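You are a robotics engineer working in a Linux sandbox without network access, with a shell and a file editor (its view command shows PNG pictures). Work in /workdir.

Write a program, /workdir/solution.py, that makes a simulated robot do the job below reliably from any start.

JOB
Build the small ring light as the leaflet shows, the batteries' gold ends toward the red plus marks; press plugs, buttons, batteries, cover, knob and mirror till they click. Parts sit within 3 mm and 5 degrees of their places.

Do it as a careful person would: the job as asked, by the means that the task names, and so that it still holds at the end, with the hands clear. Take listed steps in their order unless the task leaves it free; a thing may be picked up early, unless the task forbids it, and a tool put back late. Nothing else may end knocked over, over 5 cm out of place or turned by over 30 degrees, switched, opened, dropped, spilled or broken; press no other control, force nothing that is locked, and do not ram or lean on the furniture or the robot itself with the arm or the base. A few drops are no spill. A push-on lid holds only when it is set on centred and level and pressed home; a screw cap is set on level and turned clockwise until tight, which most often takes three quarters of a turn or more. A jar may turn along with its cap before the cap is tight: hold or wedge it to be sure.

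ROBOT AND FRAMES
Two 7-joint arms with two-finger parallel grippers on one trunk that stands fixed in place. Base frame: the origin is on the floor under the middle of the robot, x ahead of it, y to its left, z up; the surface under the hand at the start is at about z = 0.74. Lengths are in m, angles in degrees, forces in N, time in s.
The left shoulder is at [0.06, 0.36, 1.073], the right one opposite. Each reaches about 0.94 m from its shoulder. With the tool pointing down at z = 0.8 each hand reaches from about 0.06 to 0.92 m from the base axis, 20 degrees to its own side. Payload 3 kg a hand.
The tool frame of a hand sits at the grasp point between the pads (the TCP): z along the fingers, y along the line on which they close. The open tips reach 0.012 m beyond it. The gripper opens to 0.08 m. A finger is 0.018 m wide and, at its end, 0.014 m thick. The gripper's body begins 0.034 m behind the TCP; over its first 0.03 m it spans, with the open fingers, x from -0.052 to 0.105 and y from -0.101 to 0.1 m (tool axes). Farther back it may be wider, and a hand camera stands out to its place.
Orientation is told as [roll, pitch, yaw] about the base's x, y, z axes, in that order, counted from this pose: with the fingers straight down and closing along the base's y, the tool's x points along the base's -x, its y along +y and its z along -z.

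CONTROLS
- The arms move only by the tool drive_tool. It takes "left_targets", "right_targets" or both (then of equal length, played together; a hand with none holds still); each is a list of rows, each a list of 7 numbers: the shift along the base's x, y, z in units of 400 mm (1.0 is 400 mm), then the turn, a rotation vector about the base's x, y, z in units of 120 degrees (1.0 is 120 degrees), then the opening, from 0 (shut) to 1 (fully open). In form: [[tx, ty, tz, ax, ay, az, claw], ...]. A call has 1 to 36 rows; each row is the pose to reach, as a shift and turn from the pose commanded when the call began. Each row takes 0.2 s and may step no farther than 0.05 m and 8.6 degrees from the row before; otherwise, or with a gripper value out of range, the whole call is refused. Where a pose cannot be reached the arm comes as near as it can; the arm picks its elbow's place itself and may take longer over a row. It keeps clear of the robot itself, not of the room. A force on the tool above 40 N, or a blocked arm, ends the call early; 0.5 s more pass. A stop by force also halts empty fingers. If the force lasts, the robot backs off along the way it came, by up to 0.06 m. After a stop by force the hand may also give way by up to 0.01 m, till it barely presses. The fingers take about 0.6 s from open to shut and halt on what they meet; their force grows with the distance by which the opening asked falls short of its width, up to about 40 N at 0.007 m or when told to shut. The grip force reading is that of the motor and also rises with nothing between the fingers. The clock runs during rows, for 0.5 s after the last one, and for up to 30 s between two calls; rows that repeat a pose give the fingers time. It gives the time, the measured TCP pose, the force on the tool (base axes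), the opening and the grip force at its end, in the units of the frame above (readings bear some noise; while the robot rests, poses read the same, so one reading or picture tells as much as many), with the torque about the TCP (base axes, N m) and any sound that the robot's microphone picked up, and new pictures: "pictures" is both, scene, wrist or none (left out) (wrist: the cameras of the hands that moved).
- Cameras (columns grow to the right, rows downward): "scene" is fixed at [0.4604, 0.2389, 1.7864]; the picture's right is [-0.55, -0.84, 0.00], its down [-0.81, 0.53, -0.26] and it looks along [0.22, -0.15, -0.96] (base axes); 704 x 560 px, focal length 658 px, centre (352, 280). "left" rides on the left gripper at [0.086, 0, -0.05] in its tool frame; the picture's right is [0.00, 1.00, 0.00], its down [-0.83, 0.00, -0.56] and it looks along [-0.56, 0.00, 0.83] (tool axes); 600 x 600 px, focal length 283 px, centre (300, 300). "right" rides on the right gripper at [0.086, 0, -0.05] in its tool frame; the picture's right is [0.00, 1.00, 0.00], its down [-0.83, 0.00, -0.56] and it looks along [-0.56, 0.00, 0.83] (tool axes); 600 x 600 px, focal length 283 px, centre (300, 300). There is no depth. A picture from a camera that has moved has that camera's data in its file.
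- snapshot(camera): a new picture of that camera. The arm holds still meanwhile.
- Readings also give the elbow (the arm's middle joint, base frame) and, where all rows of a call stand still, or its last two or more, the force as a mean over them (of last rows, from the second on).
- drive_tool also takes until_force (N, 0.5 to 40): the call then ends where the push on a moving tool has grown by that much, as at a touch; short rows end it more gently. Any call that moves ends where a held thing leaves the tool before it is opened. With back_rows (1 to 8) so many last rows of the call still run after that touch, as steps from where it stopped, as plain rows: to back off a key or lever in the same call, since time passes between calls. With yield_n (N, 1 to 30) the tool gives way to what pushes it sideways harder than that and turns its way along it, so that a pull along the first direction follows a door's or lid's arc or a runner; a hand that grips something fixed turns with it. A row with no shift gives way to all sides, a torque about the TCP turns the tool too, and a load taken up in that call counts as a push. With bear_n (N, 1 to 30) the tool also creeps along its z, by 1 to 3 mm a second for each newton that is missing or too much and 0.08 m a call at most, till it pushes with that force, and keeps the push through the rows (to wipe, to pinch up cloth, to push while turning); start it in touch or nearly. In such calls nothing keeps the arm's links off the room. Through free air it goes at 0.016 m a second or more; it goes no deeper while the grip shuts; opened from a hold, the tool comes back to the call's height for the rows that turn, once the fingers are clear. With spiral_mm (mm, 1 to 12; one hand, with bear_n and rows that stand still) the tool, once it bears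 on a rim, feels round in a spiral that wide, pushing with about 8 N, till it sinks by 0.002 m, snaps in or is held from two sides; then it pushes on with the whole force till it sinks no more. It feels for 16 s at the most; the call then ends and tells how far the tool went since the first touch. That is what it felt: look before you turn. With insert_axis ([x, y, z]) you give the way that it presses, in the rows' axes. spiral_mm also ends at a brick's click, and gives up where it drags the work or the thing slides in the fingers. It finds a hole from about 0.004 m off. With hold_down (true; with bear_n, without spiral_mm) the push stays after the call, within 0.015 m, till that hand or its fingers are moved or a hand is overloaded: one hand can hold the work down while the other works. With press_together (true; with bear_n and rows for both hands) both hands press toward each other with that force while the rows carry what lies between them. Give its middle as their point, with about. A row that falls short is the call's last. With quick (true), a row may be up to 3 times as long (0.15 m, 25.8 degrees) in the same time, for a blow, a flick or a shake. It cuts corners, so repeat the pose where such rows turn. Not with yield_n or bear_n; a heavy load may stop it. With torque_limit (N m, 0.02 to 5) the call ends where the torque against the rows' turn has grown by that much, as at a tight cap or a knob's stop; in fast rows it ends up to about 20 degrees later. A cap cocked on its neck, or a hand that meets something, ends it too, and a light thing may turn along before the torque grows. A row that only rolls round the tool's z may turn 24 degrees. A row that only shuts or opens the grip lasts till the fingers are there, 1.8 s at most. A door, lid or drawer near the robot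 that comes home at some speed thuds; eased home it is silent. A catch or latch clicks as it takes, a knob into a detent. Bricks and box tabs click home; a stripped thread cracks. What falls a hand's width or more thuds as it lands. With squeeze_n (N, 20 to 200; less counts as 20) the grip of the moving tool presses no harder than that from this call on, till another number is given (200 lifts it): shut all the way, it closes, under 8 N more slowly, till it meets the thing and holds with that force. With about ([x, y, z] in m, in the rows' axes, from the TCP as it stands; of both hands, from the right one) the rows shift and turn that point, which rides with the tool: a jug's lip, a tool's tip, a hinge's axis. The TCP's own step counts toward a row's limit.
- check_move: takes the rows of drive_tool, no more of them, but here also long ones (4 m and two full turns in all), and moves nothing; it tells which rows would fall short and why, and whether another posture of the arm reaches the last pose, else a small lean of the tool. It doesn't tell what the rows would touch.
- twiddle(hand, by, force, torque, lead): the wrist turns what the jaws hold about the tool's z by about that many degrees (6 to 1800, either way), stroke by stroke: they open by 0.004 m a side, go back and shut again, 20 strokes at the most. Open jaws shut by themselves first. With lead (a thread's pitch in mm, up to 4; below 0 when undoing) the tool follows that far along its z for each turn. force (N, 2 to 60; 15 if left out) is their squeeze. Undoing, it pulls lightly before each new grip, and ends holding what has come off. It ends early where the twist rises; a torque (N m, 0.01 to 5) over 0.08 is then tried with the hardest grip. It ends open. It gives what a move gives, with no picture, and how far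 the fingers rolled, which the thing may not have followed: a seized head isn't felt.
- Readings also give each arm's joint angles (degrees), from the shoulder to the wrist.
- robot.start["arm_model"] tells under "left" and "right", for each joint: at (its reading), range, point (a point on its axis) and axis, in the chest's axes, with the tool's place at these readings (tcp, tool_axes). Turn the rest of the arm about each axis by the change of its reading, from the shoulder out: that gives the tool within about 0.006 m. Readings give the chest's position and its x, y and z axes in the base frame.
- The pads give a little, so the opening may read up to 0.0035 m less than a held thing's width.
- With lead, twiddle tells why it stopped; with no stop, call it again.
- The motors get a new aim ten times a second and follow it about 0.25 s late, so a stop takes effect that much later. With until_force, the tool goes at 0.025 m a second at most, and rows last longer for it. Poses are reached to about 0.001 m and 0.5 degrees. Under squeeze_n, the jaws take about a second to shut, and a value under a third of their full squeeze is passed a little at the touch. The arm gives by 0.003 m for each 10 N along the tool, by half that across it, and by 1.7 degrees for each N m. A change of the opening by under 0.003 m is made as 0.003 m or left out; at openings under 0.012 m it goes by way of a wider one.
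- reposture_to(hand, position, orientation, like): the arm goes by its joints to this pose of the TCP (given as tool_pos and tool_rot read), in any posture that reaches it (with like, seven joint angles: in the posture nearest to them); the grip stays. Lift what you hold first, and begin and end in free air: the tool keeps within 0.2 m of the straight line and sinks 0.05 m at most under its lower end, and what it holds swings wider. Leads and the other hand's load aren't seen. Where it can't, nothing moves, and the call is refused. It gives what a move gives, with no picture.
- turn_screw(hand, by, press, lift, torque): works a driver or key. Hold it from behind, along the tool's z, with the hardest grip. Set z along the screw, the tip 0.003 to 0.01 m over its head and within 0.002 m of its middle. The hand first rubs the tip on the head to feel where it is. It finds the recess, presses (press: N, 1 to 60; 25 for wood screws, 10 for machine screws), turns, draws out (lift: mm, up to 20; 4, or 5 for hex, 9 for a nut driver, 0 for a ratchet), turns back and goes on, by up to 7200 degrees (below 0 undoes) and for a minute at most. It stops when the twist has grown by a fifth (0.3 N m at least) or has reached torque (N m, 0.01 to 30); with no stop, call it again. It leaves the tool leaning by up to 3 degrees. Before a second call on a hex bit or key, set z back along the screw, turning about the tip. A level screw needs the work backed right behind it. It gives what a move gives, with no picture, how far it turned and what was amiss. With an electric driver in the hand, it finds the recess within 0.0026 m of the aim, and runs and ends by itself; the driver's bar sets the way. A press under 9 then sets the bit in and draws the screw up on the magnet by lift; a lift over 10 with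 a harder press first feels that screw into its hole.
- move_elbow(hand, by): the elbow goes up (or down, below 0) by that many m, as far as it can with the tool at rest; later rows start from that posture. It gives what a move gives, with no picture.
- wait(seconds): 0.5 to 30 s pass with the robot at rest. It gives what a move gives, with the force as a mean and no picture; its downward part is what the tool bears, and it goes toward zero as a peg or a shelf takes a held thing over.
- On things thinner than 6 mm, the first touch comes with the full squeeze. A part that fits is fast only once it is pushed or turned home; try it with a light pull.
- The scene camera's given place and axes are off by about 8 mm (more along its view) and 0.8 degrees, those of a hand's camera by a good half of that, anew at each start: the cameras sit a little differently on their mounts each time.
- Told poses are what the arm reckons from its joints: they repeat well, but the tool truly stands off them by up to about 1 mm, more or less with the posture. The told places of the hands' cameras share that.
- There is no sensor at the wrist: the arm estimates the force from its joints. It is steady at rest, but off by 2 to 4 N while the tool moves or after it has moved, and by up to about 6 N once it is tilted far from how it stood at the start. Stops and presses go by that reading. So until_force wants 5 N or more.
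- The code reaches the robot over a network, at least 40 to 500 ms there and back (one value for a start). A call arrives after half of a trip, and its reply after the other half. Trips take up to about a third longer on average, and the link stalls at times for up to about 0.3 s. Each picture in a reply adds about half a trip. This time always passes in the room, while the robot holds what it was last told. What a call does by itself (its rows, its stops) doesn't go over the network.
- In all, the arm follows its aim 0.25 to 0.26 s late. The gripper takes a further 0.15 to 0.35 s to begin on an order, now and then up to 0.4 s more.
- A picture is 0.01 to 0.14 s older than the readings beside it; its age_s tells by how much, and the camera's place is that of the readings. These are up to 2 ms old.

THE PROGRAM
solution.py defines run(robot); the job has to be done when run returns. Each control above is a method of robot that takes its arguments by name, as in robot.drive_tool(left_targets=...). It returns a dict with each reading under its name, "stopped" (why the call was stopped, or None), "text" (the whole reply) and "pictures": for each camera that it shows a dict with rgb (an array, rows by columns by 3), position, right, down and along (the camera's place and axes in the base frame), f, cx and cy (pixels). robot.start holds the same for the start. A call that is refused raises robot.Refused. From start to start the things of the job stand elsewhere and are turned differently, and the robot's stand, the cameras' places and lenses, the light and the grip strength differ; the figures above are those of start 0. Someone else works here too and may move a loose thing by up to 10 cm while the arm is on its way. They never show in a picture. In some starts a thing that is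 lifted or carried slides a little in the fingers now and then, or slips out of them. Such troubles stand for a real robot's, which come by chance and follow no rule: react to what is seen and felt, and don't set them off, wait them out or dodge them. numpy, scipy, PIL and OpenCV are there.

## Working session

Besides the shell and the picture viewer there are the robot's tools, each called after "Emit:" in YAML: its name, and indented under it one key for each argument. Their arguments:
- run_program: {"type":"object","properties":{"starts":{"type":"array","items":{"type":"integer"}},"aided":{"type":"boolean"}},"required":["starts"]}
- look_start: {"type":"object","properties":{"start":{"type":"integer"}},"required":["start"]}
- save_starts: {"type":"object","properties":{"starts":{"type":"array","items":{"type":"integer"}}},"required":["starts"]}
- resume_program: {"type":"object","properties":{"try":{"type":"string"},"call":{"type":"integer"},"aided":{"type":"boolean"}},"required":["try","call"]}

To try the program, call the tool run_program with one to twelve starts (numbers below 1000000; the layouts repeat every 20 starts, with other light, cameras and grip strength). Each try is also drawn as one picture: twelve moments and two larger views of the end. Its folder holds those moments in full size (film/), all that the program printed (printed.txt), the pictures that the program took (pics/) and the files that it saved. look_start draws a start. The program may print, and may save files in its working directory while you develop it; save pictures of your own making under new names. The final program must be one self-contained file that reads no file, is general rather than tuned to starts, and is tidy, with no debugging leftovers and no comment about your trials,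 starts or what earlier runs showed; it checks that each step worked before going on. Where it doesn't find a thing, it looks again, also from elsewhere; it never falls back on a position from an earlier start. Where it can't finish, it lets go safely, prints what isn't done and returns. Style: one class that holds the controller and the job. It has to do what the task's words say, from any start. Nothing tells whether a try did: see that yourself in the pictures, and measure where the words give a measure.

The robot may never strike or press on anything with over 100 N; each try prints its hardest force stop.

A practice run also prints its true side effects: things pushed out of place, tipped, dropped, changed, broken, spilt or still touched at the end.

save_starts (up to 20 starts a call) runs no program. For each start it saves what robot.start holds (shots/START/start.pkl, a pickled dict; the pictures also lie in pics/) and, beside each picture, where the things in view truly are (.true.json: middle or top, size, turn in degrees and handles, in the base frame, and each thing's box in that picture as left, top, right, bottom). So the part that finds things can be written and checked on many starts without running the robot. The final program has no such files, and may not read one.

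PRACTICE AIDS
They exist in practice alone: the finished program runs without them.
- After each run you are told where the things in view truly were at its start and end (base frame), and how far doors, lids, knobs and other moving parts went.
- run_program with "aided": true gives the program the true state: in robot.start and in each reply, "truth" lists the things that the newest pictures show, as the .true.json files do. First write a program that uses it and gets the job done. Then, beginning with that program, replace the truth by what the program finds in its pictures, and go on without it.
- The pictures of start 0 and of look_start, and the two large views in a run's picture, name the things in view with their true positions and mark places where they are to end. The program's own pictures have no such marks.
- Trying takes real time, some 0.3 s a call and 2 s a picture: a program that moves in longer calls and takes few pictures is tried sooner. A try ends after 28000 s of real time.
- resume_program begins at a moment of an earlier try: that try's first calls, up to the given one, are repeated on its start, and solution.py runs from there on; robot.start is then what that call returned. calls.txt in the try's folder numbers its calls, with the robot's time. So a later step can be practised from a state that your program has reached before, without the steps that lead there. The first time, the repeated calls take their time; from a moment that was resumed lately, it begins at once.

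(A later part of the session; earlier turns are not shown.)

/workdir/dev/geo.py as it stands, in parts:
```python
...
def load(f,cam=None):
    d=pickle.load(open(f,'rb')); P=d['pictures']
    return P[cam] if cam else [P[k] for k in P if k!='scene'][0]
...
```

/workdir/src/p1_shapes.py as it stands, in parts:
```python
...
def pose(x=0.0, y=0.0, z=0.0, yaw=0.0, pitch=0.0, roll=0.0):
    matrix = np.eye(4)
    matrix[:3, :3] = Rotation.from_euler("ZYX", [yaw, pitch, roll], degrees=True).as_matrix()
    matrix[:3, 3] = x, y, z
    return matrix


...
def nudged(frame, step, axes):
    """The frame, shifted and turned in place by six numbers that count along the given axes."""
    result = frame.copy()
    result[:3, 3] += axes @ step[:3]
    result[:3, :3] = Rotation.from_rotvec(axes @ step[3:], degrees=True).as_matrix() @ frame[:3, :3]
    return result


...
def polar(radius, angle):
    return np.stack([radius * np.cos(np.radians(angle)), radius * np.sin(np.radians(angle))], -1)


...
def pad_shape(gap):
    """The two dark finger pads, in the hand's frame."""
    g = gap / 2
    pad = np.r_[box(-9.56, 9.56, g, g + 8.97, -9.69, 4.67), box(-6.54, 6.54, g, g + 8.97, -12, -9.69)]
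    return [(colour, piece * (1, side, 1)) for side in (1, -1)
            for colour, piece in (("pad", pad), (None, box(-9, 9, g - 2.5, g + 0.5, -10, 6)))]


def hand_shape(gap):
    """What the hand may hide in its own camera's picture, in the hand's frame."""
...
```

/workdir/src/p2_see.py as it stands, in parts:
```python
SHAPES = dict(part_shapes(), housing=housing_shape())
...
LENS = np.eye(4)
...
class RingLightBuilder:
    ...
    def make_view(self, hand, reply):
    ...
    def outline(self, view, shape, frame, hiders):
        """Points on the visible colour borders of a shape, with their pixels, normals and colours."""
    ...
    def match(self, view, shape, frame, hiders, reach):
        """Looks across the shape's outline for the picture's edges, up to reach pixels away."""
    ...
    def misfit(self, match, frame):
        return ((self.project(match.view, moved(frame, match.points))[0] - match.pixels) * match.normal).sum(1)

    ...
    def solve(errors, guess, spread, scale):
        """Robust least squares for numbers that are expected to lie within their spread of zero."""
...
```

Emit:
run_program:
  starts: [20,21,23,26,27,28,29,32,36,38]
  aided: true

```text
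start 20: the program ran to its end; ended at 56 s after 20 calls; force stops 0; side effects: none; picture: runs/009_start20/film.png
truly, at the start (base frame, m): ring light housing middle [0.739, 0.167, 0.753], turned -96.0 degrees; curved lamp board middle [0.786, 0.475, 0.757], turned -95.0 degrees; curved diffuser middle [0.771, -0.207, 0.75], turned -87.0 degrees; curved lamp board middle [0.729, 0.481, 0.757], turned -95.0 degrees; curved diffuser middle [0.713, -0.21, 0.75], turned -87.0 degrees; curved lamp board middle [0.671, 0.486, 0.757], turned -95.0 degrees; curved diffuser middle [0.655, -0.212, 0.75], turned -87.0 degrees; link plug middle [0.776, 0.346, 0.748], turned -95.0 degrees; lock button middle [0.766, -0.077, 0.749], turned -87.0 degrees; link plug middle [0.724, 0.351, 0.748], turned -95.0 degrees; lock button middle [0.711, -0.079, 0.749], turned -87.0 degrees; link plug middle [0.672, 0.355, 0.748], turned -95.0 degrees; lock button middle [0.656, -0.082, 0.749], turned -87.0 degrees; blue battery middle [0.598, 0.526, 0.755], turned -95.0 degrees; blue battery middle [0.59, 0.441, 0.755], turned -95.0 degrees; battery cover middle [0.59, -0.249, 0.749], turned -87.0 degrees
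truly, at the end (base frame, m): ring light housing middle [0.739, 0.167, 0.753], turned -96.0 degrees; curved lamp board middle [0.786, 0.475, 0.757], turned -95.0 degrees; curved diffuser middle [0.771, -0.207, 0.75], turned -87.0 degrees; curved lamp board middle [0.729, 0.481, 0.757], turned -95.0 degrees; curved diffuser middle [0.713, -0.21, 0.75], turned -87.0 degrees; curved lamp board middle [0.671, 0.486, 0.757], turned -95.0 degrees; curved diffuser middle [0.655, -0.212, 0.75], turned -87.0 degrees; link plug middle [0.776, 0.346, 0.748], turned -95.0 degrees; lock button middle [0.766, -0.077, 0.749], turned -87.0 degrees; link plug middle [0.724, 0.351, 0.748], turned -95.0 degrees; lock button middle [0.711, -0.079, 0.749], turned -87.0 degrees; link plug middle [0.672, 0.355, 0.748], turned -95.0 degrees; lock button middle [0.656, -0.082, 0.749], turned -87.0 degrees; blue battery middle [0.598, 0.526, 0.755], turned -95.0 degrees; blue battery middle [0.59, 0.441, 0.755], turned -95.0 degrees; battery cover middle [0.59, -0.249, 0.749], turned -87.0 degrees
left_s2 [ 0.02 -0.7   0.   -0.25 -0.1   0.2 ]
left_c0 [ 0.13 -0.08 -0.4   0.15  0.    0.1 ]
left_c1 [ 0.43 -0.06  0.   -0.05 -0.1  -0.1 ]
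left_c2 [ 0.38 -0.32  0.4  -0.25  0.1  -0.2 ]
left_c3 [0.01 0.11 0.3  0.05 0.1  0.  ]
left_c4 [-0.05 -0.12 -0.4   0.05 -0.1   0.  ]
right_s2 [-0.54 -0.94  0.1  -0.21  0.    0.1 ]
right_c0 [-0.39 -0.98  0.3   0.04 -0.1  -0.3 ]
right_c1 [-0.15 -1.31 -0.2  -0.06  0.2  -0.1 ]
right_c2 [ 0.24 -0.95  0.4  -0.06  0.   -0.2 ]
right_c3 [-0.51 -0.65  0.    0.14  0.1  -0.2 ]
right_c4 [ 0.31 -0.57  0.1   0.04  0.1  -0.  ]

start 21: the program ran to its end; ended at 54 s after 20 calls; force stops 0; side effects: none; picture: runs/009_start21/film.png
truly, at the start (base frame, m): ring light housing middle [0.608, 0.068, 0.753], turned 101.0 degrees; curved lamp board middle [0.655, 0.392, 0.757], turned -93.0 degrees; curved diffuser middle [0.694, -0.246, 0.75], turned -77.0 degrees; curved lamp board middle [0.597, 0.395, 0.757], turned -93.0 degrees; curved diffuser middle [0.638, -0.259, 0.75], turned -77.0 degrees; curved lamp board middle [0.539, 0.398, 0.757], turned -93.0 degrees; curved diffuser middle [0.581, -0.271, 0.75], turned -77.0 degrees; link plug middle [0.651, 0.262, 0.748], turned -93.0 degrees; lock button middle [0.668, -0.119, 0.749], turned -77.0 degrees; link plug middle [0.599, 0.265, 0.748], turned -93.0 degrees; lock button middle [0.614, -0.131, 0.749], turned -77.0 degrees; link plug middle [0.547, 0.267, 0.748], turned -93.0 degrees; lock button middle [0.561, -0.143, 0.749], turned -77.0 degrees; blue battery middle [0.465, 0.434, 0.755], turned -93.0 degrees; blue battery middle [0.461, 0.349, 0.755], turned -93.0 degrees; battery cover middle [0.523, -0.318, 0.749], turned -77.0 degrees
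truly, at the end (base frame, m): ring light housing middle [0.608, 0.068, 0.753], turned 101.0 degrees; curved lamp board middle [0.655, 0.392, 0.757], turned -93.0 degrees; curved diffuser middle [0.694, -0.246, 0.75], turned -77.0 degrees; curved lamp board middle [0.597, 0.395, 0.757], turned -93.0 degrees; curved diffuser middle [0.638, -0.259, 0.75], turned -77.0 degrees; curved lamp board middle [0.539, 0.398, 0.757], turned -93.0 degrees; curved diffuser middle [0.581, -0.271, 0.75], turned -77.0 degrees; link plug middle [0.651, 0.262, 0.748], turned -93.0 degrees; lock button middle [0.668, -0.119, 0.749], turned -77.0 degrees; link plug middle [0.599, 0.265, 0.748], turned -93.0 degrees; lock button middle [0.614, -0.131, 0.749], turned -77.0 degrees; link plug middle [0.547, 0.267, 0.748], turned -93.0 degrees; lock button middle [0.561, -0.143, 0.749], turned -77.0 degrees; blue battery middle [0.465, 0.434, 0.755], turned -93.0 degrees; blue battery middle [0.461, 0.349, 0.755], turned -93.0 degrees; battery cover middle [0.523, -0.318, 0.749], turned -77.0 degrees
left_s2 [-0.1  -0.07 -0.5   0.21  0.    0.  ]
left_c0 [ 0.07 -0.49 -0.5   0.04  0.    0.1 ]
left_c1 [ 0.41  0.05 -0.3   0.14 -0.3  -0.1 ]
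left_c2 [ 0.04 -0.36 -0.1   0.04  0.2   0.1 ]
left_c3 [ 0.02 -0.33  0.1  -0.16 -0.1  -0.1 ]
left_c4 [-0.32 -0.03  0.1  -0.06 -0.1  -0.2 ]
right_s2 [ 0.16 -0.47  0.1  -0.19  0.    0.2 ]
right_c0 [-0.12  0.08 -0.3  -0.09 -0.1  -0.  ]
right_c1 [ 0.13 -0.54 -0.3   0.01 -0.1   0.2 ]
right_c2 [ 0.26 -0.07  0.    0.01  0.   -0.1 ]
right_c3 [ 0.11 -0.36 -0.2  -0.19  0.3   0.  ]
right_c4 [-0.13 -0.56  0.3   0.01 -0.1  -0.1 ]

start 23: the program ran to its end; ended at 53 s after 20 calls; force stops 0; side effects: none; picture: runs/009_start23/film.png
truly, at the start (base frame, m): ring light housing middle [0.711, 0.003, 0.753], turned -73.0 degrees; curved lamp board middle [0.78, 0.372, 0.757], turned -84.0 degrees; curved diffuser middle [0.755, -0.346, 0.75], turned -95.0 degrees; curved lamp board middle [0.722, 0.365, 0.757], turned -84.0 degrees; curved diffuser middle [0.697, -0.341, 0.75], turned -95.0 degrees; curved lamp board middle [0.665, 0.359, 0.757], turned -84.0 degrees; curved diffuser middle [0.64, -0.336, 0.75], turned -95.0 degrees; link plug middle [0.796, 0.243, 0.748], turned -84.0 degrees; lock button middle [0.768, -0.216, 0.749], turned -95.0 degrees; link plug middle [0.745, 0.237, 0.748], turned -84.0 degrees; lock button middle [0.713, -0.212, 0.749], turned -95.0 degrees; link plug middle [0.693, 0.231, 0.748], turned -84.0 degrees; lock button middle [0.659, -0.207, 0.749], turned -95.0 degrees; blue battery middle [0.585, 0.383, 0.755], turned -84.0 degrees; blue battery middle [0.595, 0.299, 0.755], turned -84.0 degrees; battery cover middle [0.57, -0.363, 0.749], turned -95.0 degrees
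truly, at the end (base frame, m): ring light housing middle [0.711, 0.003, 0.753], turned -73.0 degrees; curved lamp board middle [0.78, 0.372, 0.757], turned -84.0 degrees; curved diffuser middle [0.755, -0.346, 0.75], turned -95.0 degrees; curved lamp board middle [0.722, 0.365, 0.757], turned -84.0 degrees; curved diffuser middle [0.697, -0.341, 0.75], turned -95.0 degrees; curved lamp board middle [0.665, 0.359, 0.757], turned -84.0 degrees; curved diffuser middle [0.64, -0.336, 0.75], turned -95.0 degrees; link plug middle [0.796, 0.243, 0.748], turned -84.0 degrees; lock button middle [0.768, -0.216, 0.749], turned -95.0 degrees; link plug middle [0.745, 0.237, 0.748], turned -84.0 degrees; lock button middle [0.713, -0.212, 0.749], turned -95.0 degrees; link plug middle [0.693, 0.231, 0.748], turned -84.0 degrees; lock button middle [0.659, -0.207, 0.749], turned -95.0 degrees; blue battery middle [0.585, 0.383, 0.755], turned -84.0 degrees; blue battery middle [0.595, 0.299, 0.755], turned -84.0 degrees; battery cover middle [0.57, -0.363, 0.749], turned -95.0 degrees
left_s2 [-0.35 -0.08 -0.2  -0.03  0.    0.3 ]
left_c0 [-0.42  0.32  0.1   0.18  0.1  -0.2 ]
left_c1 [-0.32  0.14  0.1   0.18 -0.1  -0.2 ]
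left_c2 [ 0.41 -0.12  0.2  -0.02 -0.1  -0.2 ]
left_c3 [-0.3   0.19 -0.1   0.18  0.2  -0.1 ]
left_c4 [ 0.02  0.41  0.3  -0.02  0.1  -0.2 ]
right_s2 [-0.2  -0.49 -0.3   0.1  -0.1   0.1 ]
right_c0 [-0.33  0.03  0.    0.32  0.    0.  ]
right_c1 [-0.19  0.09 -0.5   0.02  0.2  -0.1 ]
right_c2 [ 0.33 -0.11  0.3   0.02  0.1  -0.2 ]
right_c3 [ 0.32 -0.08  0.    0.12  0.2  -0.1 ]
right_c4 [ 0.45 -0.29  0.   -0.08  0.2   0.1 ]

start 26: the program ran to its end; ended at 48 s after 20 calls; force stops 0; side effects: none; picture: runs/009_start26/film.png
truly, at the start (base frame, m): ring light housing middle [0.732, 0.197, 0.753], turned -98.0 degrees; curved lamp board middle [0.796, 0.504, 0.757], turned -104.0 degrees; curved diffuser middle [0.787, -0.108, 0.75], turned -90.0 degrees; curved lamp board middle [0.74, 0.518, 0.757], turned -104.0 degrees; curved diffuser middle [0.729, -0.108, 0.75], turned -90.0 degrees; curved lamp board middle [0.684, 0.532, 0.757], turned -104.0 degrees; curved diffuser middle [0.671, -0.107, 0.75], turned -90.0 degrees; link plug middle [0.765, 0.377, 0.748], turned -104.0 degrees; lock button middle [0.789, 0.022, 0.749], turned -90.0 degrees; link plug middle [0.715, 0.39, 0.748], turned -104.0 degrees; lock button middle [0.734, 0.022, 0.749], turned -90.0 degrees; link plug middle [0.665, 0.403, 0.748], turned -104.0 degrees; lock button middle [0.679, 0.023, 0.749], turned -90.0 degrees; blue battery middle [0.618, 0.583, 0.755], turned -104.0 degrees; blue battery middle [0.597, 0.501, 0.755], turned -104.0 degrees; battery cover middle [0.603, -0.14, 0.749], turned -90.0 degrees
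truly, at the end (base frame, m): ring light housing middle [0.732, 0.197, 0.753], turned -98.0 degrees; curved lamp board middle [0.796, 0.504, 0.757], turned -104.0 degrees; curved diffuser middle [0.787, -0.108, 0.75], turned -90.0 degrees; curved lamp board middle [0.74, 0.518, 0.757], turned -104.0 degrees; curved diffuser middle [0.729, -0.108, 0.75], turned -90.0 degrees; curved lamp board middle [0.684, 0.532, 0.757], turned -104.0 degrees; curved diffuser middle [0.671, -0.107, 0.75], turned -90.0 degrees; link plug middle [0.765, 0.377, 0.748], turned -104.0 degrees; lock button middle [0.789, 0.022, 0.749], turned -90.0 degrees; link plug middle [0.715, 0.39, 0.748], turned -104.0 degrees; lock button middle [0.734, 0.022, 0.749], turned -90.0 degrees; link plug middle [0.665, 0.403, 0.748], turned -104.0 degrees; lock button middle [0.679, 0.023, 0.749], turned -90.0 degrees; blue battery middle [0.618, 0.583, 0.755], turned -104.0 degrees; blue battery middle [0.597, 0.501, 0.755], turned -104.0 degrees; battery cover middle [0.603, -0.14, 0.749], turned -90.0 degrees
left_s2 [ 0.48 -0.43 -0.3  -0.06  0.    0.1 ]
left_c0 [-0.4  -0.37  0.2   0.25  0.    0.  ]
left_c1 [ 0.16 -0.12 -0.1  -0.15  0.2  -0.2 ]
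left_c2 [-0.12 -0.11 -0.1   0.05  0.    0.  ]
left_c3 [ 0.04 -0.31 -0.1   0.05  0.    0.2 ]
left_c4 [-0.16 -0.05 -0.3   0.05  0.1   0.2 ]
right_s2 [-0.04  0.01 -0.2   0.03  0.1   0.1 ]
right_c0 [-0.69 -0.22  0.2  -0.15 -0.1   0.  ]
right_c1 [ 0.05 -0.32 -0.4   0.15 -0.2  -0.  ]
right_c2 [-0.33  0.16  0.1  -0.05 -0.1   0.  ]
right_c3 [ 0.04  0.28  0.   -0.15  0.2  -0.2 ]
right_c4 [ 0.05 -0.1   0.    0.05 -0.1  -0.1 ]

start 27: the program ran to its end; ended at 52 s after 20 calls; force stops 0; side effects: none; picture: runs/009_start27/film.png
truly, at the start (base frame, m): ring light housing middle [0.758, -0.039, 0.753], turned 97.0 degrees; curved lamp board middle [0.846, 0.295, 0.757], turned -106.0 degrees; curved diffuser middle [0.836, -0.387, 0.75], turned -95.0 degrees; curved lamp board middle [0.79, 0.311, 0.757], turned -106.0 degrees; curved diffuser middle [0.778, -0.382, 0.75], turned -95.0 degrees; curved lamp board middle [0.734, 0.327, 0.757], turned -106.0 degrees; curved diffuser middle [0.72, -0.377, 0.75], turned -95.0 degrees; link plug middle [0.811, 0.17, 0.748], turned -106.0 degrees; lock button middle [0.849, -0.257, 0.749], turned -95.0 degrees; link plug middle [0.761, 0.184, 0.748], turned -106.0 degrees; lock button middle [0.794, -0.253, 0.749], turned -95.0 degrees; link plug middle [0.712, 0.198, 0.748], turned -106.0 degrees; lock button middle [0.739, -0.248, 0.749], turned -95.0 degrees; blue battery middle [0.67, 0.38, 0.755], turned -106.0 degrees; blue battery middle [0.647, 0.298, 0.755], turned -106.0 degrees; battery cover middle [0.651, -0.405, 0.749], turned -95.0 degrees
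truly, at the end (base frame, m): ring light housing middle [0.758, -0.039, 0.753], turned 97.0 degrees; curved lamp board middle [0.846, 0.295, 0.757], turned -106.0 degrees; curved diffuser middle [0.836, -0.387, 0.75], turned -95.0 degrees; curved lamp board middle [0.79, 0.311, 0.757], turned -106.0 degrees; curved diffuser middle [0.778, -0.382, 0.75], turned -95.0 degrees; curved lamp board middle [0.734, 0.327, 0.757], turned -106.0 degrees; curved diffuser middle [0.72, -0.377, 0.75], turned -95.0 degrees; link plug middle [0.811, 0.17, 0.748], turned -106.0 degrees; lock button middle [0.849, -0.257, 0.749], turned -95.0 degrees; link plug middle [0.761, 0.184, 0.748], turned -106.0 degrees; lock button middle [0.794, -0.253, 0.749], turned -95.0 degrees; link plug middle [0.712, 0.198, 0.748], turned -106.0 degrees; lock button middle [0.739, -0.248, 0.749], turned -95.0 degrees; blue battery middle [0.67, 0.38, 0.755], turned -106.0 degrees; blue battery middle [0.647, 0.298, 0.755], turned -106.0 degrees; battery cover middle [0.651, -0.405, 0.749], turned -95.0 degrees
left_s2 [-0.57  0.   -0.6  -0.1   0.    0.1 ]
left_c0 [ 0.05  0.   -0.1  -0.03 -0.1  -0.2 ]
left_c1 [ 0.34 -0.17  0.2   0.07  0.1   0.2 ]
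left_c2 [-0.21 -0.33  0.2   0.07 -0.1   0.  ]
left_c3 [ 0.21  0.37  0.   -0.13  0.1  -0.2 ]
left_c4 [ 0.24  0.21  0.1  -0.23 -0.2  -0.1 ]
right_s2 [-0.75 -0.43 -0.3   0.02  0.1   0.  ]
right_c0 [-0.22 -0.27 -0.2   0.16  0.1  -0.1 ]
right_c1 [-0.41 -0.26  0.1  -0.14 -0.1  -0.1 ]
right_c2 [-0.17 -0.36  0.6  -0.24  0.1  -0.2 ]
right_c3 [-0.33 -0.4   0.2  -0.04 -0.2  -0.1 ]
right_c4 [-0.3  -0.31  0.1   0.06  0.    0.  ]

start 28: the program ran to its end; ended at 45 s after 20 calls; force stops 0; side effects: none; picture: runs/009_start28/film.png
truly, at the start (base frame, m): ring light housing middle [0.548, 0.043, 0.753], turned -94.0 degrees; curved lamp board middle [0.605, 0.358, 0.757], turned -88.0 degrees; curved diffuser middle [0.621, -0.281, 0.75], turned -96.0 degrees; curved lamp board middle [0.547, 0.356, 0.757], turned -88.0 degrees; curved diffuser middle [0.563, -0.275, 0.75], turned -96.0 degrees; curved lamp board middle [0.489, 0.354, 0.757], turned -88.0 degrees; curved diffuser middle [0.506, -0.269, 0.75], turned -96.0 degrees; link plug middle [0.611, 0.228, 0.748], turned -88.0 degrees; lock button middle [0.636, -0.152, 0.749], turned -96.0 degrees; link plug middle [0.559, 0.226, 0.748], turned -88.0 degrees; lock button middle [0.581, -0.146, 0.749], turned -96.0 degrees; link plug middle [0.507, 0.224, 0.748], turned -88.0 degrees; lock button middle [0.527, -0.141, 0.749], turned -96.0 degrees; blue battery middle [0.411, 0.384, 0.755], turned -88.0 degrees; blue battery middle [0.414, 0.299, 0.755], turned -88.0 degrees; battery cover middle [0.435, -0.295, 0.749], turned -96.0 degrees
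truly, at the end (base frame, m): ring light housing middle [0.548, 0.043, 0.753], turned -94.0 degrees; curved lamp board middle [0.605, 0.358, 0.757], turned -88.0 degrees; curved diffuser middle [0.621, -0.281, 0.75], turned -96.0 degrees; curved lamp board middle [0.547, 0.356, 0.757], turned -88.0 degrees; curved diffuser middle [0.563, -0.275, 0.75], turned -96.0 degrees; curved lamp board middle [0.489, 0.354, 0.757], turned -88.0 degrees; curved diffuser middle [0.506, -0.269, 0.75], turned -96.0 degrees; link plug middle [0.611, 0.228, 0.748], turned -88.0 degrees; lock button middle [0.636, -0.152, 0.749], turned -96.0 degrees; link plug middle [0.559, 0.226, 0.748], turned -88.0 degrees; lock button middle [0.581, -0.146, 0.749], turned -96.0 degrees; link plug middle [0.507, 0.224, 0.748], turned -88.0 degrees; lock button middle [0.527, -0.141, 0.749], turned -96.0 degrees; blue battery middle [0.411, 0.384, 0.755], turned -88.0 degrees; blue battery middle [0.414, 0.299, 0.755], turned -88.0 degrees; battery cover middle [0.435, -0.295, 0.749], turned -96.0 degrees
left_s2 [-0.47  0.01 -0.2   0.13 -0.2   0.  ]
left_c0 [-0.1   0.17  0.4   0.23  0.   -0.1 ]
left_c1 [ 0.06 -0.09  0.2   0.03  0.    0.1 ]
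left_c2 [-0.03  0.34  0.1   0.13  0.    0.  ]
left_c3 [ 0.05 -0.09  0.4  -0.17  0.    0.  ]
left_c4 [-0.33 -0.03  0.2   0.13 -0.2   0.2 ]
right_s2 [-0.83 -0.52  0.    0.1  -0.1  -0.1 ]
right_c0 [-0.4  -0.12 -0.1   0.16  0.    0.  ]
right_c1 [ 0.04  0.18  0.   -0.04  0.2  -0.1 ]
right_c2 [ 0.15  0.33 -0.1  -0.04 -0.1   0.  ]
right_c3 [-0.35 -0.17  0.1   0.16  0.1   0.2 ]
right_c4 [-0.41  0.46 -0.1  -0.04  0.    0.  ]

start 29: the program ran to its end; ended at 54 s after 20 calls; force stops 0; side effects: none; picture: runs/009_start29/film.png
truly, at the start (base frame, m): ring light housing middle [0.697, 0.166, 0.753], turned -91.0 degrees; curved lamp board middle [0.761, 0.477, 0.757], turned -93.0 degrees; curved diffuser middle [0.791, -0.207, 0.75], turned -75.0 degrees; curved lamp board middle [0.703, 0.48, 0.757], turned -93.0 degrees; curved diffuser middle [0.735, -0.222, 0.75], turned -75.0 degrees; curved lamp board middle [0.645, 0.484, 0.757], turned -93.0 degrees; curved diffuser middle [0.679, -0.238, 0.75], turned -75.0 degrees; link plug middle [0.755, 0.347, 0.748], turned -93.0 degrees; lock button middle [0.758, -0.081, 0.749], turned -75.0 degrees; link plug middle [0.703, 0.35, 0.748], turned -93.0 degrees; lock button middle [0.705, -0.096, 0.749], turned -75.0 degrees; link plug middle [0.651, 0.353, 0.748], turned -93.0 degrees; lock button middle [0.652, -0.11, 0.749], turned -75.0 degrees; blue battery middle [0.571, 0.521, 0.755], turned -93.0 degrees; blue battery middle [0.566, 0.437, 0.755], turned -93.0 degrees; battery cover middle [0.623, -0.287, 0.749], turned -75.0 degrees
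truly, at the end (base frame, m): ring light housing middle [0.697, 0.166, 0.753], turned -91.0 degrees; curved lamp board middle [0.761, 0.477, 0.757], turned -93.0 degrees; curved diffuser middle [0.791, -0.207, 0.75], turned -75.0 degrees; curved lamp board middle [0.703, 0.48, 0.757], turned -93.0 degrees; curved diffuser middle [0.735, -0.222, 0.75], turned -75.0 degrees; curved lamp board middle [0.645, 0.484, 0.757], turned -93.0 degrees; curved diffuser middle [0.679, -0.238, 0.75], turned -75.0 degrees; link plug middle [0.755, 0.347, 0.748], turned -93.0 degrees; lock button middle [0.758, -0.081, 0.749], turned -75.0 degrees; link plug middle [0.703, 0.35, 0.748], turned -93.0 degrees; lock button middle [0.705, -0.096, 0.749], turned -75.0 degrees; link plug middle [0.651, 0.353, 0.748], turned -93.0 degrees; lock button middle [0.652, -0.11, 0.749], turned -75.0 degrees; blue battery middle [0.571, 0.521, 0.755], turned -93.0 degrees; blue battery middle [0.566, 0.437, 0.755], turned -93.0 degrees; battery cover middle [0.623, -0.287, 0.749], turned -75.0 degrees
left_s2 [-0.03 -0.14  0.3  -0.1   0.1   0.2 ]
left_c0 [ 0.06 -0.22  0.2  -0.09  0.   -0.1 ]
left_c1 [-0.25 -0.41 -0.7   0.11 -0.    0.1 ]
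left_c2 [-0.1  -0.19  0.5   0.01  0.1   0.2 ]
left_c3 [-0.21 -0.18 -0.2   0.01  0.1  -0.1 ]
left_c4 [-0.06 -0.12  0.    0.01 -0.1  -0.2 ]
right_s2 [-0.35 -0.4   0.3   0.07  0.   -0.2 ]
right_c0 [-0.67 -0.13  0.    0.28 -0.1  -0.1 ]
right_c1 [-0.59 -0.05 -0.3  -0.02  0.   -0.1 ]
right_c2 [-0.74 -0.18 -0.3   0.08 -0.1  -0.3 ]
right_c3 [-0.03 -0.46  0.6  -0.12  0.1  -0.2 ]
right_c4 [ 0.15 -0.25  0.3  -0.12  0.   -0.1 ]

start 32: the program ran to its end; ended at 54 s after 20 calls; force stops 0; side effects: none; picture: runs/009_start32/film.png
truly, at the start (base frame, m): ring light housing middle [0.523, 0.06, 0.753], turned -90.0 degrees; curved lamp board middle [0.61, 0.359, 0.757], turned -92.0 degrees; curved diffuser middle [0.639, -0.233, 0.75], turned -77.0 degrees; curved lamp board middle [0.552, 0.361, 0.757], turned -92.0 degrees; curved diffuser middle [0.583, -0.246, 0.75], turned -77.0 degrees; curved lamp board middle [0.494, 0.363, 0.757], turned -92.0 degrees; curved diffuser middle [0.526, -0.259, 0.75], turned -77.0 degrees; link plug middle [0.607, 0.229, 0.748], turned -92.0 degrees; lock button middle [0.613, -0.106, 0.749], turned -77.0 degrees; link plug middle [0.555, 0.231, 0.748], turned -92.0 degrees; lock button middle [0.559, -0.118, 0.749], turned -77.0 degrees; link plug middle [0.503, 0.233, 0.748], turned -92.0 degrees; lock button middle [0.505, -0.13, 0.749], turned -77.0 degrees; blue battery middle [0.419, 0.399, 0.755], turned -92.0 degrees; blue battery middle [0.416, 0.314, 0.755], turned -92.0 degrees; battery cover middle [0.468, -0.305, 0.749], turned -77.0 degrees
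truly, at the end (base frame, m): ring light housing middle [0.523, 0.06, 0.753], turned -90.0 degrees; curved lamp board middle [0.61, 0.359, 0.757], turned -92.0 degrees; curved diffuser middle [0.639, -0.233, 0.75], turned -77.0 degrees; curved lamp board middle [0.552, 0.361, 0.757], turned -92.0 degrees; curved diffuser middle [0.583, -0.246, 0.75], turned -77.0 degrees; curved lamp board middle [0.494, 0.363, 0.757], turned -92.0 degrees; curved diffuser middle [0.526, -0.259, 0.75], turned -77.0 degrees; link plug middle [0.607, 0.229, 0.748], turned -92.0 degrees; lock button middle [0.613, -0.106, 0.749], turned -77.0 degrees; link plug middle [0.555, 0.231, 0.748], turned -92.0 degrees; lock button middle [0.559, -0.118, 0.749], turned -77.0 degrees; link plug middle [0.503, 0.233, 0.748], turned -92.0 degrees; lock button middle [0.505, -0.13, 0.749], turned -77.0 degrees; blue battery middle [0.419, 0.399, 0.755], turned -92.0 degrees; blue battery middle [0.416, 0.314, 0.755], turned -92.0 degrees; battery cover middle [0.468, -0.305, 0.749], turned -77.0 degrees
left_s2 [-0.61  0.08 -0.2   0.06 -0.1   0.1 ]
left_c0 [-0.48 -0.04 -0.1   0.17 -0.2   0.1 ]
left_c1 [-0.54 -0.32 -0.1   0.27 -0.1  -0.1 ]
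left_c2 [0.09 0.18 0.   0.07 0.   0.1 ]
left_c3 [ 0.51 -0.16  0.1  -0.23  0.2   0.  ]
left_c4 [ 0.14 -0.15 -0.2  -0.13  0.    0.2 ]
right_s2 [-0.08 -0.51 -0.2  -0.01  0.    0.2 ]
right_c0 [-0.09  0.34 -0.4   0.08 -0.1   0.  ]
right_c1 [-0.01 -0.34  0.   -0.02 -0.3  -0.  ]
right_c2 [ 0.13 -0.49  0.3  -0.12  0.1   0.2 ]
right_c3 [ 0.11 -0.4  -0.2  -0.02  0.2   0.  ]
right_c4 [-0.31 -0.54 -0.2  -0.02  0.1   0.  ]

start 36: the program ran to its end; ended at 49 s after 20 calls; force stops 0; side effects: none; picture: runs/009_start36/film.png
truly, at the start (base frame, m): ring light housing middle [0.733, 0.025, 0.753], turned 95.0 degrees; curved lamp board middle [0.759, 0.376, 0.757], turned -84.0 degrees; curved diffuser middle [0.768, -0.272, 0.75], turned -88.0 degrees; curved lamp board middle [0.701, 0.37, 0.757], turned -84.0 degrees; curved diffuser middle [0.71, -0.274, 0.75], turned -88.0 degrees; curved lamp board middle [0.644, 0.363, 0.757], turned -84.0 degrees; curved diffuser middle [0.652, -0.276, 0.75], turned -88.0 degrees; link plug middle [0.775, 0.247, 0.748], turned -84.0 degrees; lock button middle [0.765, -0.142, 0.749], turned -88.0 degrees; link plug middle [0.724, 0.242, 0.748], turned -84.0 degrees; lock button middle [0.71, -0.144, 0.749], turned -88.0 degrees; link plug middle [0.672, 0.236, 0.748], turned -84.0 degrees; lock button middle [0.655, -0.146, 0.749], turned -88.0 degrees; blue battery middle [0.564, 0.388, 0.755], turned -84.0 degrees; blue battery middle [0.574, 0.303, 0.755], turned -84.0 degrees; battery cover middle [0.586, -0.311, 0.749], turned -88.0 degrees
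truly, at the end (base frame, m): ring light housing middle [0.733, 0.025, 0.753], turned 95.0 degrees; curved lamp board middle [0.759, 0.376, 0.757], turned -84.0 degrees; curved diffuser middle [0.768, -0.272, 0.75], turned -88.0 degrees; curved lamp board middle [0.701, 0.37, 0.757], turned -84.0 degrees; curved diffuser middle [0.71, -0.274, 0.75], turned -88.0 degrees; curved lamp board middle [0.644, 0.363, 0.757], turned -84.0 degrees; curved diffuser middle [0.652, -0.276, 0.75], turned -88.0 degrees; link plug middle [0.775, 0.247, 0.748], turned -84.0 degrees; lock button middle [0.765, -0.142, 0.749], turned -88.0 degrees; link plug middle [0.724, 0.242, 0.748], turned -84.0 degrees; lock button middle [0.71, -0.144, 0.749], turned -88.0 degrees; link plug middle [0.672, 0.236, 0.748], turned -84.0 degrees; lock button middle [0.655, -0.146, 0.749], turned -88.0 degrees; blue battery middle [0.564, 0.388, 0.755], turned -84.0 degrees; blue battery middle [0.574, 0.303, 0.755], turned -84.0 degrees; battery cover middle [0.586, -0.311, 0.749], turned -88.0 degrees
left_s2 [-0.21 -0.22 -0.1   0.08  0.3   0.  ]
left_c0 [ 0.02 -0.63  0.1   0.11  0.3  -0.1 ]
left_c1 [-0.04 -0.14 -0.2  -0.09  0.1   0.2 ]
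left_c2 [ 0.2  -0.11  0.3  -0.09  0.   -0.2 ]
left_c3 [ 0.21 -0.6  -0.1  -0.09  0.2  -0.  ]
left_c4 [ 0.02 -0.31  0.    0.21 -0.2  -0.1 ]
right_s2 [ 0.13 -0.48 -0.1  -0.15  0.1   0.  ]
right_c0 [-0.55 -0.05  0.   -0.11 -0.1  -0.1 ]
right_c1 [-0.01 -0.4  -0.1  -0.01 -0.2   0.  ]
right_c2 [-0.02  0.24  0.2  -0.01  0.1   0.1 ]
right_c3 [-0.05 -0.22  0.1  -0.11 -0.2   0.  ]
right_c4 [-0.29  0.04  0.3  -0.21 -0.2   0.1 ]

start 38: the program ran to its end; ended at 46 s after 20 calls; force stops 0; side effects: none; picture: runs/009_start38/film.png
truly, at the start (base frame, m): ring light housing middle [0.591, 0.178, 0.753], turned -84.0 degrees; curved lamp board middle [0.693, 0.492, 0.757], turned -90.0 degrees; curved diffuser middle [0.661, -0.134, 0.75], turned -90.0 degrees; curved lamp board middle [0.635, 0.493, 0.757], turned -90.0 degrees; curved diffuser middle [0.603, -0.134, 0.75], turned -90.0 degrees; curved lamp board middle [0.577, 0.493, 0.757], turned -90.0 degrees; curved diffuser middle [0.545, -0.135, 0.75], turned -90.0 degrees; link plug middle [0.694, 0.362, 0.748], turned -90.0 degrees; lock button middle [0.662, -0.004, 0.749], turned -90.0 degrees; link plug middle [0.642, 0.363, 0.748], turned -90.0 degrees; lock button middle [0.607, -0.004, 0.749], turned -90.0 degrees; link plug middle [0.59, 0.363, 0.748], turned -90.0 degrees; lock button middle [0.552, -0.004, 0.749], turned -90.0 degrees; blue battery middle [0.501, 0.526, 0.755], turned -90.0 degrees; blue battery middle [0.501, 0.441, 0.755], turned -90.0 degrees; battery cover middle [0.478, -0.168, 0.749], turned -90.0 degrees
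truly, at the end (base frame, m): ring light housing middle [0.591, 0.178, 0.753], turned -84.0 degrees; curved lamp board middle [0.693, 0.492, 0.757], turned -90.0 degrees; curved diffuser middle [0.661, -0.134, 0.75], turned -90.0 degrees; curved lamp board middle [0.635, 0.493, 0.757], turned -90.0 degrees; curved diffuser middle [0.603, -0.134, 0.75], turned -90.0 degrees; curved lamp board middle [0.577, 0.493, 0.757], turned -90.0 degrees; curved diffuser middle [0.545, -0.135, 0.75], turned -90.0 degrees; link plug middle [0.694, 0.362, 0.748], turned -90.0 degrees; lock button middle [0.662, -0.004, 0.749], turned -90.0 degrees; link plug middle [0.642, 0.363, 0.748], turned -90.0 degrees; lock button middle [0.607, -0.004, 0.749], turned -90.0 degrees; link plug middle [0.59, 0.363, 0.748], turned -90.0 degrees; lock button middle [0.552, -0.004, 0.749], turned -90.0 degrees; blue battery middle [0.501, 0.526, 0.755], turned -90.0 degrees; blue battery middle [0.501, 0.441, 0.755], turned -90.0 degrees; battery cover middle [0.478, -0.168, 0.749], turned -90.0 degrees
left_s2 [-0.16 -0.26 -0.2  -0.21  0.1   0.1 ]
left_c0 [ 0.44 -0.48 -0.2  -0.04  0.    0.1 ]
left_c1 [ 0.15 -0.23 -0.1  -0.04  0.   -0.2 ]
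left_c2 [ 0.31  0.06 -0.4  -0.04  0.1  -0.1 ]
left_c3 [ 0.55 -0.27 -0.2  -0.04  0.2   0.  ]
left_c4 [ 0.33  0.01  0.1  -0.04  0.1  -0.1 ]
right_s2 [-0.37 -0.43  0.1   0.05  0.1   0.2 ]
right_c0 [ 0.3  -0.44  0.   -0.08  0.1   0.  ]
right_c1 [-0.32 -0.49 -0.2   0.02  0.    0.1 ]
right_c2 [ 0.08 -0.31  0.1   0.02 -0.1   0.  ]
right_c3 [ 0.25  0.44 -0.1  -0.08  0.   -0.2 ]
right_c4 [-0.05 -0.1  -0.1  -0.18  0.    0.1 ]
```

```bash
cd /workdir/dev; cat > u0.py <<'E'
import pickle,sys,time,json,glob,os
exec(''.join(open(f).read() for f in sorted(glob.glob('/workdir/src/p*.py'))))
np.set_printoptions(precision=2,suppress=True,linewidth=200)
def rd(run,n): return pickle.load(open(f'/workdir/runs/{run}/{n}.pkl','rb'))
def V(b,run,n):
    d=rd(run,n); h=[k for k in d['pictures'] if k!='scene'][0]; return b.make_view(h,d)
def draw(b,view,kind,frame,hiders=(),size=450):
    sh=SHAPES[kind] if isinstance(kind,str) else kind
    q=b.outline(view,sh,frame,[*hiders]+([(hand_shape(view.gap),view.tool)] if isinstance(kind,str) else []))[1]
    if not len(q): return np.zeros((size,size,3),np.uint8)
    lo=q.min(0)-8; hi=q.max(0)+8; k=size/max(hi-lo); M=np.array([[k,0,-lo[0]*k],[0,k,-lo[1]*k]])
    im=cv2.warpAffine((255*(view.rgb[...,::-1]/255.)**.7).astype(np.uint8),M,(size,size),flags=cv2.INTER_CUBIC)
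    for u in (q-lo)*k: cv2.circle(im,(int(u[0]*16),int(u[1]*16)),14,(255,0,255),-1,16,4)
    return im[::-1,::-1].copy()
def sheet(ims,k=4,name='v'):
    ims=list(ims)
    while len(ims)%k: ims.append(ims[0]*0)
    cv2.imwrite(f'/workdir/tmp/{name}.png',np.vstack([np.hstack(ims[i:i+k]) for i in range(0,len(ims),k)]))
NAMES={'housing':'housing','board':'board','diffuser':'diffuser','plug':'plug','button':'button','blue battery':'battery','cover':'cover','mirror':'mirror','knob':'knob'}
REST={'board':752,'battery':747.6,'housing':740}
def things(tr):
    out=[]
    for t in tr:
        k=[v for n,v in NAMES.items() if n in t['name']]
        if not k: continue
        k=k[0]; c=np.array(t['centre'])*1000; a=t['yaw']+90
        off={'housing':46.5,'board':11.5,'diffuser':11.5}.get(k,0)
        out.append((k,pose(*(c[:2]+polar(off,a)),REST.get(k,744),a)))
    return out
def truth(s):
    tr={}
    for c in('left','right','scene'):
        for t in json.load(open(f'/workdir/shots/{s%20}/pics/000_{c}.true.json'))['things']: tr[(t['name'],tuple(t['centre']))]=t
    return things(tr.values())
S9=[20,21,23,26,27,28,29,32,36,38]
E
cat > u1.py <<'E'
exec(open('u0.py').read())
ims=[]
for s in (26,27):
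  for n in 'left_s0 left_s1 left_c1 right_s0 right_s1 right_c2'.split():
    d=rd(f'009_start{s}',n); ims.append(cv2.resize(list(d['pictures'].values())[0]['rgb'][::-1,::-1,::-1],(330,330),interpolation=3))
sheet(ims,6)
print([ (k,p[:3,3]) for k,p in truth(26)])
E
python u1.py
```

```text
[('housing', array([778.05, 189.53, 740.  ])), ('board', array([807.16, 500.22, 752.  ])), ('diffuser', array([ 798.5, -108. ,  744. ])), ('board', array([751.16, 515.22, 752.  ])), ('diffuser', array([ 740.5, -108. ,  744. ])), ('board', array([695.16, 529.22, 752.  ])), ('diffuser', array([ 682.5, -107. ,  744. ])), ('plug', array([766., 377., 744.])), ('button', array([789.,  22., 744.])), ('plug', array([715., 390., 744.])), ('button', array([734.,  22., 744.])), ('plug', array([665., 403., 744.])), ('button', array([679.,  22., 744.])), ('battery', array([618. , 583. , 747.6])), ('battery', array([597. , 501. , 747.6])), ('cover', array([ 603., -140.,  744.]))]
```

View /workdir/tmp/v.png

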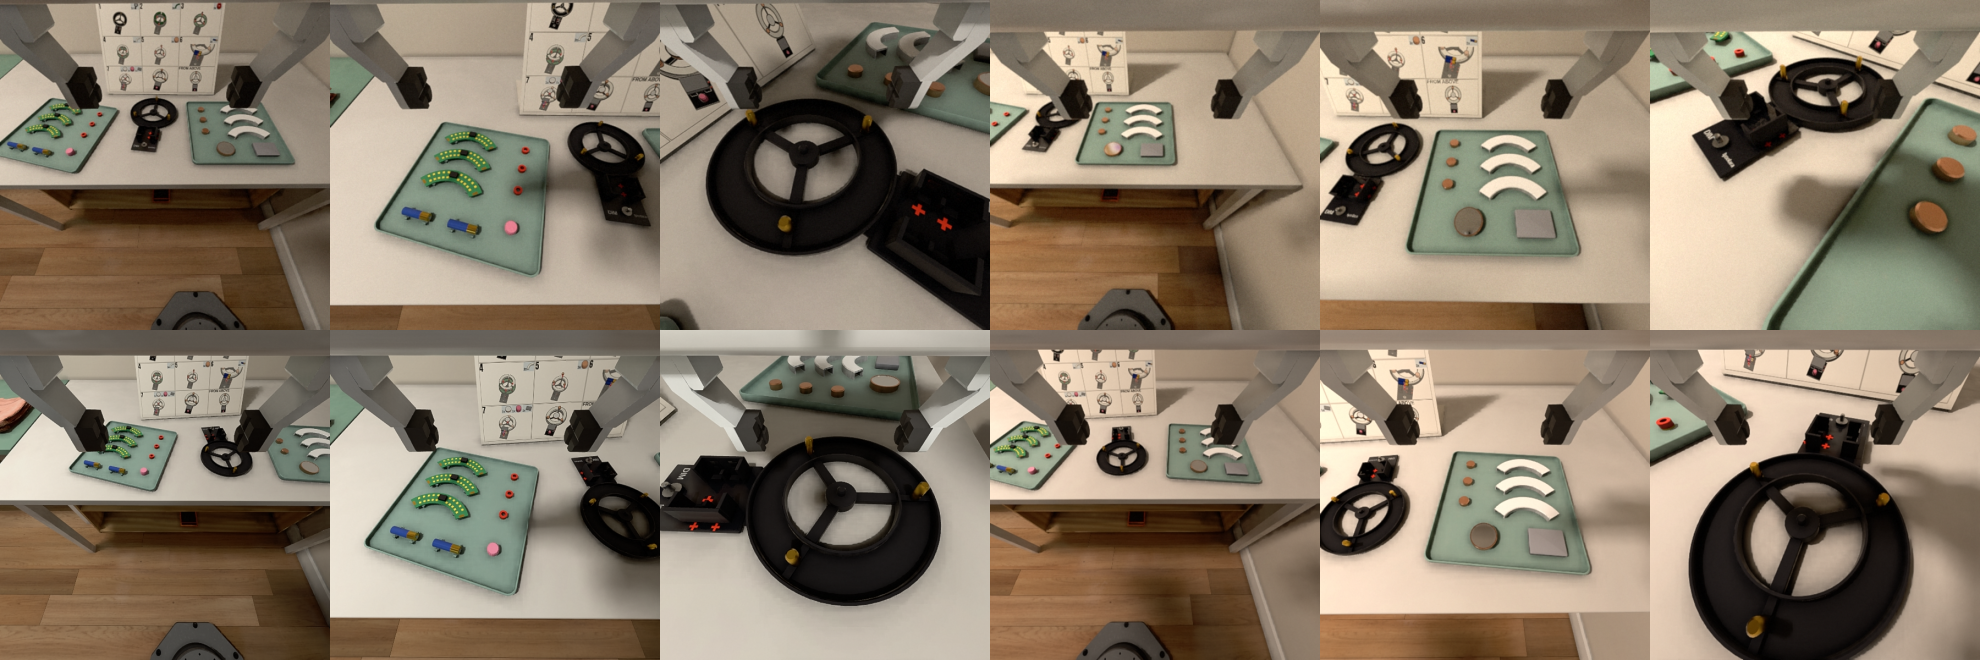

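```bash
cd /workdir/dev; cat > u2.py <<'E'
exec(open('u0.py').read())
class B(RingLightBuilder):
    drop=False; lens=np.zeros(2)
    def outline(s,view,shape,frame,hiders):
        p,q,n,c=super().outline(view,shape,frame,hiders)
        k=~((c=='black')&(p[:,2]<2.5)) if s.drop else np.ones(len(p),bool)
        return p[k],q[k],n[k],c[k]
    def project(s,view,points):
        uv,d=super().project(view,points); r=(uv-view.centre)/view.f
        return view.centre+r*view.f*(1+s.lens[0]/100+s.lens[1]/100*np.minimum((r**2).sum(-1,keepdims=True),2.3)),d
def calib(b,h,views,H,reaches,zs,ls):
    x=np.zeros(14); sp=np.array([8,8,8,1,1,1,20,20,zs,1e-3,1e-3,5.,ls,ls]); m0=b.mount[h].copy()
    def put(x):
        b.mount[h]=nudged(m0,x[:6],np.eye(3)); b.lens=x[12:]; return nudged(H,x[6:12],np.eye(3))
    for reach in reaches:
        F=put(x)
        M=[b.match(v,SHAPES['housing'],F,[(hand_shape(v.gap),v.tool)],reach) for v in views]
        P=[b.match(v,pad_shape(v.gap),v.tool,[],reach) for v in views[:1]] if reach<7 else []
        def err(x):
            F=put(x); return np.concatenate([b.misfit(m,F) for m in M]+[b.misfit(m,m.view.tool) for m in P for _ in range(5)])
        x=b.solve(err,x,sp,reach/3)
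    e=err(x); n=sum(len(m.points) for m in M)
    return x,np.median(abs(e[:n])),np.mean(abs(e[:n])<.9)*n/sum(m.expected for m in M),np.median(abs(e[n:]))
drop=int(sys.argv[1]); ls=float(sys.argv[2]); D=[]
for s in S9:
    b=B(); b.drop=drop; b.mount={h:LENS.copy() for h in('left','right')}; b.balance={h:np.exp([-.1,0,.1]) for h in b.mount}
    H=[p for k,p in truth(s) if k=='housing'][0]; X=[]
    for h in b.mount:
        x,m,su,pm=calib(b,h,[V(b,f'009_start{s}',f'{h}_c{i}') for i in range(5)],H,(20,14,9,6,4,3,2,1.5),3,ls); X.append(x)
        if len(sys.argv)>3: print(s,h[0],x[:9],x[11:],round(m,2),round(su,2),round(pm,2))
    D.append(np.r_[(X[0]-X[1])[[6,7,11]],X[0][8],X[1][8]])
D=np.array(D); print('drop',drop,'lens',ls,'mean',D.mean(0),'std',D.std(0))
E
export OMP_NUM_THREADS=1; (python u2.py 0 1e-3 & python u2.py 1 1e-3 v; wait; python u2.py 1 1 v & python u2.py 0 1; wait)
```

```text
20 l [-5.01  3.99 10.48  0.   -0.38  0.37  0.58 -0.05  0.39] [ 0.45 -0.    0.  ] 0.17 0.9 0.35
20 r [ 1.5  -2.65  0.45 -0.48  0.01  0.09  0.82 -1.35 -0.38] [ 0.02 -0.   -0.  ] 0.2 0.89 0.17
21 l [ 2.88  1.26 -5.24 -0.2  -0.42 -0.05 -0.37 -0.34  0.3 ] [ 0.51 -0.    0.  ] 0.2 0.86 0.22
21 r [-0.42  3.75 -2.91 -0.29  0.23  0.54 -0.35  0.16  0.35] [ 0.56  0.   -0.  ] 0.2 0.87 0.27
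23 l [-6.74  0.87  8.24  0.42 -0.54  0.23 -0.54  0.73  0.12] [ 0.32 -0.   -0.  ] 0.18 0.88 0.35
23 r [ 3.05  0.76  1.82 -0.12  0.03 -0.17 -0.5   0.37 -0.03] [0.3 0.  0. ] 0.2 0.86 0.26
26 l [-1.25 -0.42 -4.01  0.22 -0.28 -0.22 -0.09  0.19  0.15] [-0.46  0.    0.  ] 0.23 0.88 0.24
26 r [ 0.56 -3.71  3.87  0.34  0.4   0.59  1.1   0.02  0.58] [-0.41  0.    0.  ] 0.22 0.88 0.19
27 l [ 6.27  3.68  0.29 -0.01  0.03  0.26 -0.02 -0.14  0.21] [0.53 0.   0.  ] 0.22 0.83 0.22
27 r [-0.69 -2.48  0.01 -0.13 -0.34 -0.3  -0.76 -0.8   0.04] [ 0.34 -0.    0.  ] 0.19 0.86 0.21
28 l [ 5.86  2.52 -3.5   0.55 -0.06  0.2   0.77  0.22  0.37] [0.01 0.   0.  ] 0.18 0.86 0.21
28 r [-0.66  3.13  3.34  0.71  0.01  0.29  0.64  0.32  0.34] [-0.04 -0.    0.  ] 0.25 0.85 0.36
29 l [ 3.54 -1.49 -7.52  0.02  0.5  -0.18 -0.1   0.93 -0.55] [ 0.22 -0.    0.  ] 0.2 0.89 0.24
29 r [-4.43 -3.03  7.64 -0.44  0.29 -0.55 -0.94  1.23  0.33] [ 0.26 -0.    0.  ] 0.2 0.89 0.37
32 l [ 3.76  1.55  0.41  0.31  0.12  0.76 -0.68 -0.86  0.36] [-0.18 -0.    0.  ] 0.18 0.88 0.25
32 r [ 8.15 -1.84 -6.29 -0.1   0.05  0.19 -0.28 -1.45 -0.68] [-0.22 -0.    0.  ] 0.3 0.81 0.24
36 l [ 1.96 -0.81 -1.55  0.09 -0.17 -0.13  0.16  0.88  0.02] [-0.11 -0.    0.  ] 0.27 0.85 0.22
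36 r [-5.39 -0.57  1.28  0.02 -0.3   0.22  0.57 -0.4   0.73] [-0.12  0.    0.  ] 0.21 0.83 0.25
38 l [-0.48 -0.75 -4.55 -0.03  0.23  0.06 -0.54 -0.23  0.08] [ 0.02 -0.    0.  ] 0.2 0.88 0.24
38 r [ 5.73  1.77 -7.1  -0.56 -0.12 -0.25 -0.88  0.19 -0.48] [-0.04 -0.    0.  ] 0.21 0.88 0.41
drop 1 lens 0.001 mean [-0.03  0.3   0.06  0.15  0.08] std [0.56 0.62 0.14 0.26 0.45]
drop 0 lens 0.001 mean [-0.39  0.75  0.13  0.15 -0.36] std [1.18 0.99 0.15 0.27 0.88]
20 l [-4.98  3.98 10.47  0.   -0.38  0.37  0.58 -0.05  0.39] [ 0.45 -0.04  0.04] 0.17 0.9 0.36
20 r [ 1.71 -2.68  0.2  -0.48 -0.    0.12  0.78 -1.3  -0.18] [ 0.08 -0.14 -0.27] 0.17 0.9 0.17
21 l [ 2.9   1.26 -5.25 -0.2  -0.42 -0.05 -0.37 -0.34  0.3 ] [ 0.51 -0.05  0.02] 0.19 0.86 0.21
21 r [-0.41  3.74 -2.93 -0.28  0.22  0.54 -0.36  0.17  0.36] [ 0.56  0.03 -0.1 ] 0.2 0.86 0.28
23 l [-6.67  0.85  8.15  0.42 -0.54  0.24 -0.54  0.74  0.16] [ 0.33 -0.09 -0.03] 0.19 0.88 0.34
23 r [ 2.97  0.75  1.92 -0.11  0.03 -0.17 -0.5   0.37 -0.08] [0.3  0.1  0.05] 0.2 0.86 0.29
26 l [-1.3  -0.42 -3.91  0.22 -0.27 -0.21 -0.1   0.2   0.14] [-0.45  0.02  0.14] 0.22 0.88 0.22
26 r [ 0.41 -3.7   4.01  0.34  0.39  0.57  1.15 -0.02  0.49] [-0.43  0.14  0.09] 0.2 0.89 0.19
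27 l [ 6.22  3.67  0.37 -0.    0.03  0.27 -0.02 -0.14  0.18] [0.53 0.05 0.09] 0.22 0.83 0.25
27 r [-0.52 -2.48 -0.23 -0.13 -0.33 -0.3  -0.78 -0.81  0.12] [ 0.34 -0.26 -0.11] 0.18 0.86 0.2
28 l [ 5.78  2.55 -3.33  0.54 -0.04  0.19  0.76  0.23  0.33] [0.   0.08 0.2 ] 0.18 0.86 0.24
28 r [-0.62  3.12  3.32  0.71  0.03  0.29  0.62  0.31  0.35] [-0.04 -0.1   0.1 ] 0.25 0.85 0.35
29 l [ 3.54 -1.48 -7.36  0.02  0.54 -0.19 -0.14  0.93 -0.52] [ 0.2  -0.1   0.35] 0.2 0.9 0.21
29 r [-4.36 -3.02  7.63 -0.44  0.31 -0.56 -0.95  1.2   0.39] [ 0.25 -0.19  0.19] 0.2 0.89 0.35
32 l [ 3.76  1.55  0.49  0.31  0.14  0.76 -0.7  -0.86  0.35] [-0.17 -0.03  0.17] 0.18 0.88 0.23
32 r [ 8.23 -1.84 -6.38 -0.11  0.05  0.19 -0.29 -1.43 -0.63] [-0.2  -0.12 -0.  ] 0.3 0.81 0.23
36 l [ 2.03 -0.82 -1.6   0.09 -0.16 -0.13  0.18  0.88  0.03] [-0.09 -0.14  0.08] 0.26 0.85 0.22
36 r [-5.47 -0.57  1.37  0.02 -0.31  0.23  0.57 -0.4   0.69] [-0.12  0.1   0.05] 0.21 0.83 0.26
38 l [-0.42 -0.75 -4.55 -0.04  0.25  0.07 -0.56 -0.23  0.11] [ 0.03 -0.11  0.1 ] 0.2 0.88 0.24
38 r [ 5.92  1.78 -7.24 -0.55 -0.09 -0.28 -0.9   0.17 -0.39] [-0.06 -0.32  0.11] 0.2 0.88 0.32
drop 1 lens 1.0 mean [-0.03  0.31  0.07  0.15  0.11] std [0.58 0.61 0.12 0.25 0.4 ]
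drop 0 lens 1.0 mean [-0.35  0.73  0.15  0.17 -0.27] std [1.37 1.09 0.18 0.26 0.95]
```

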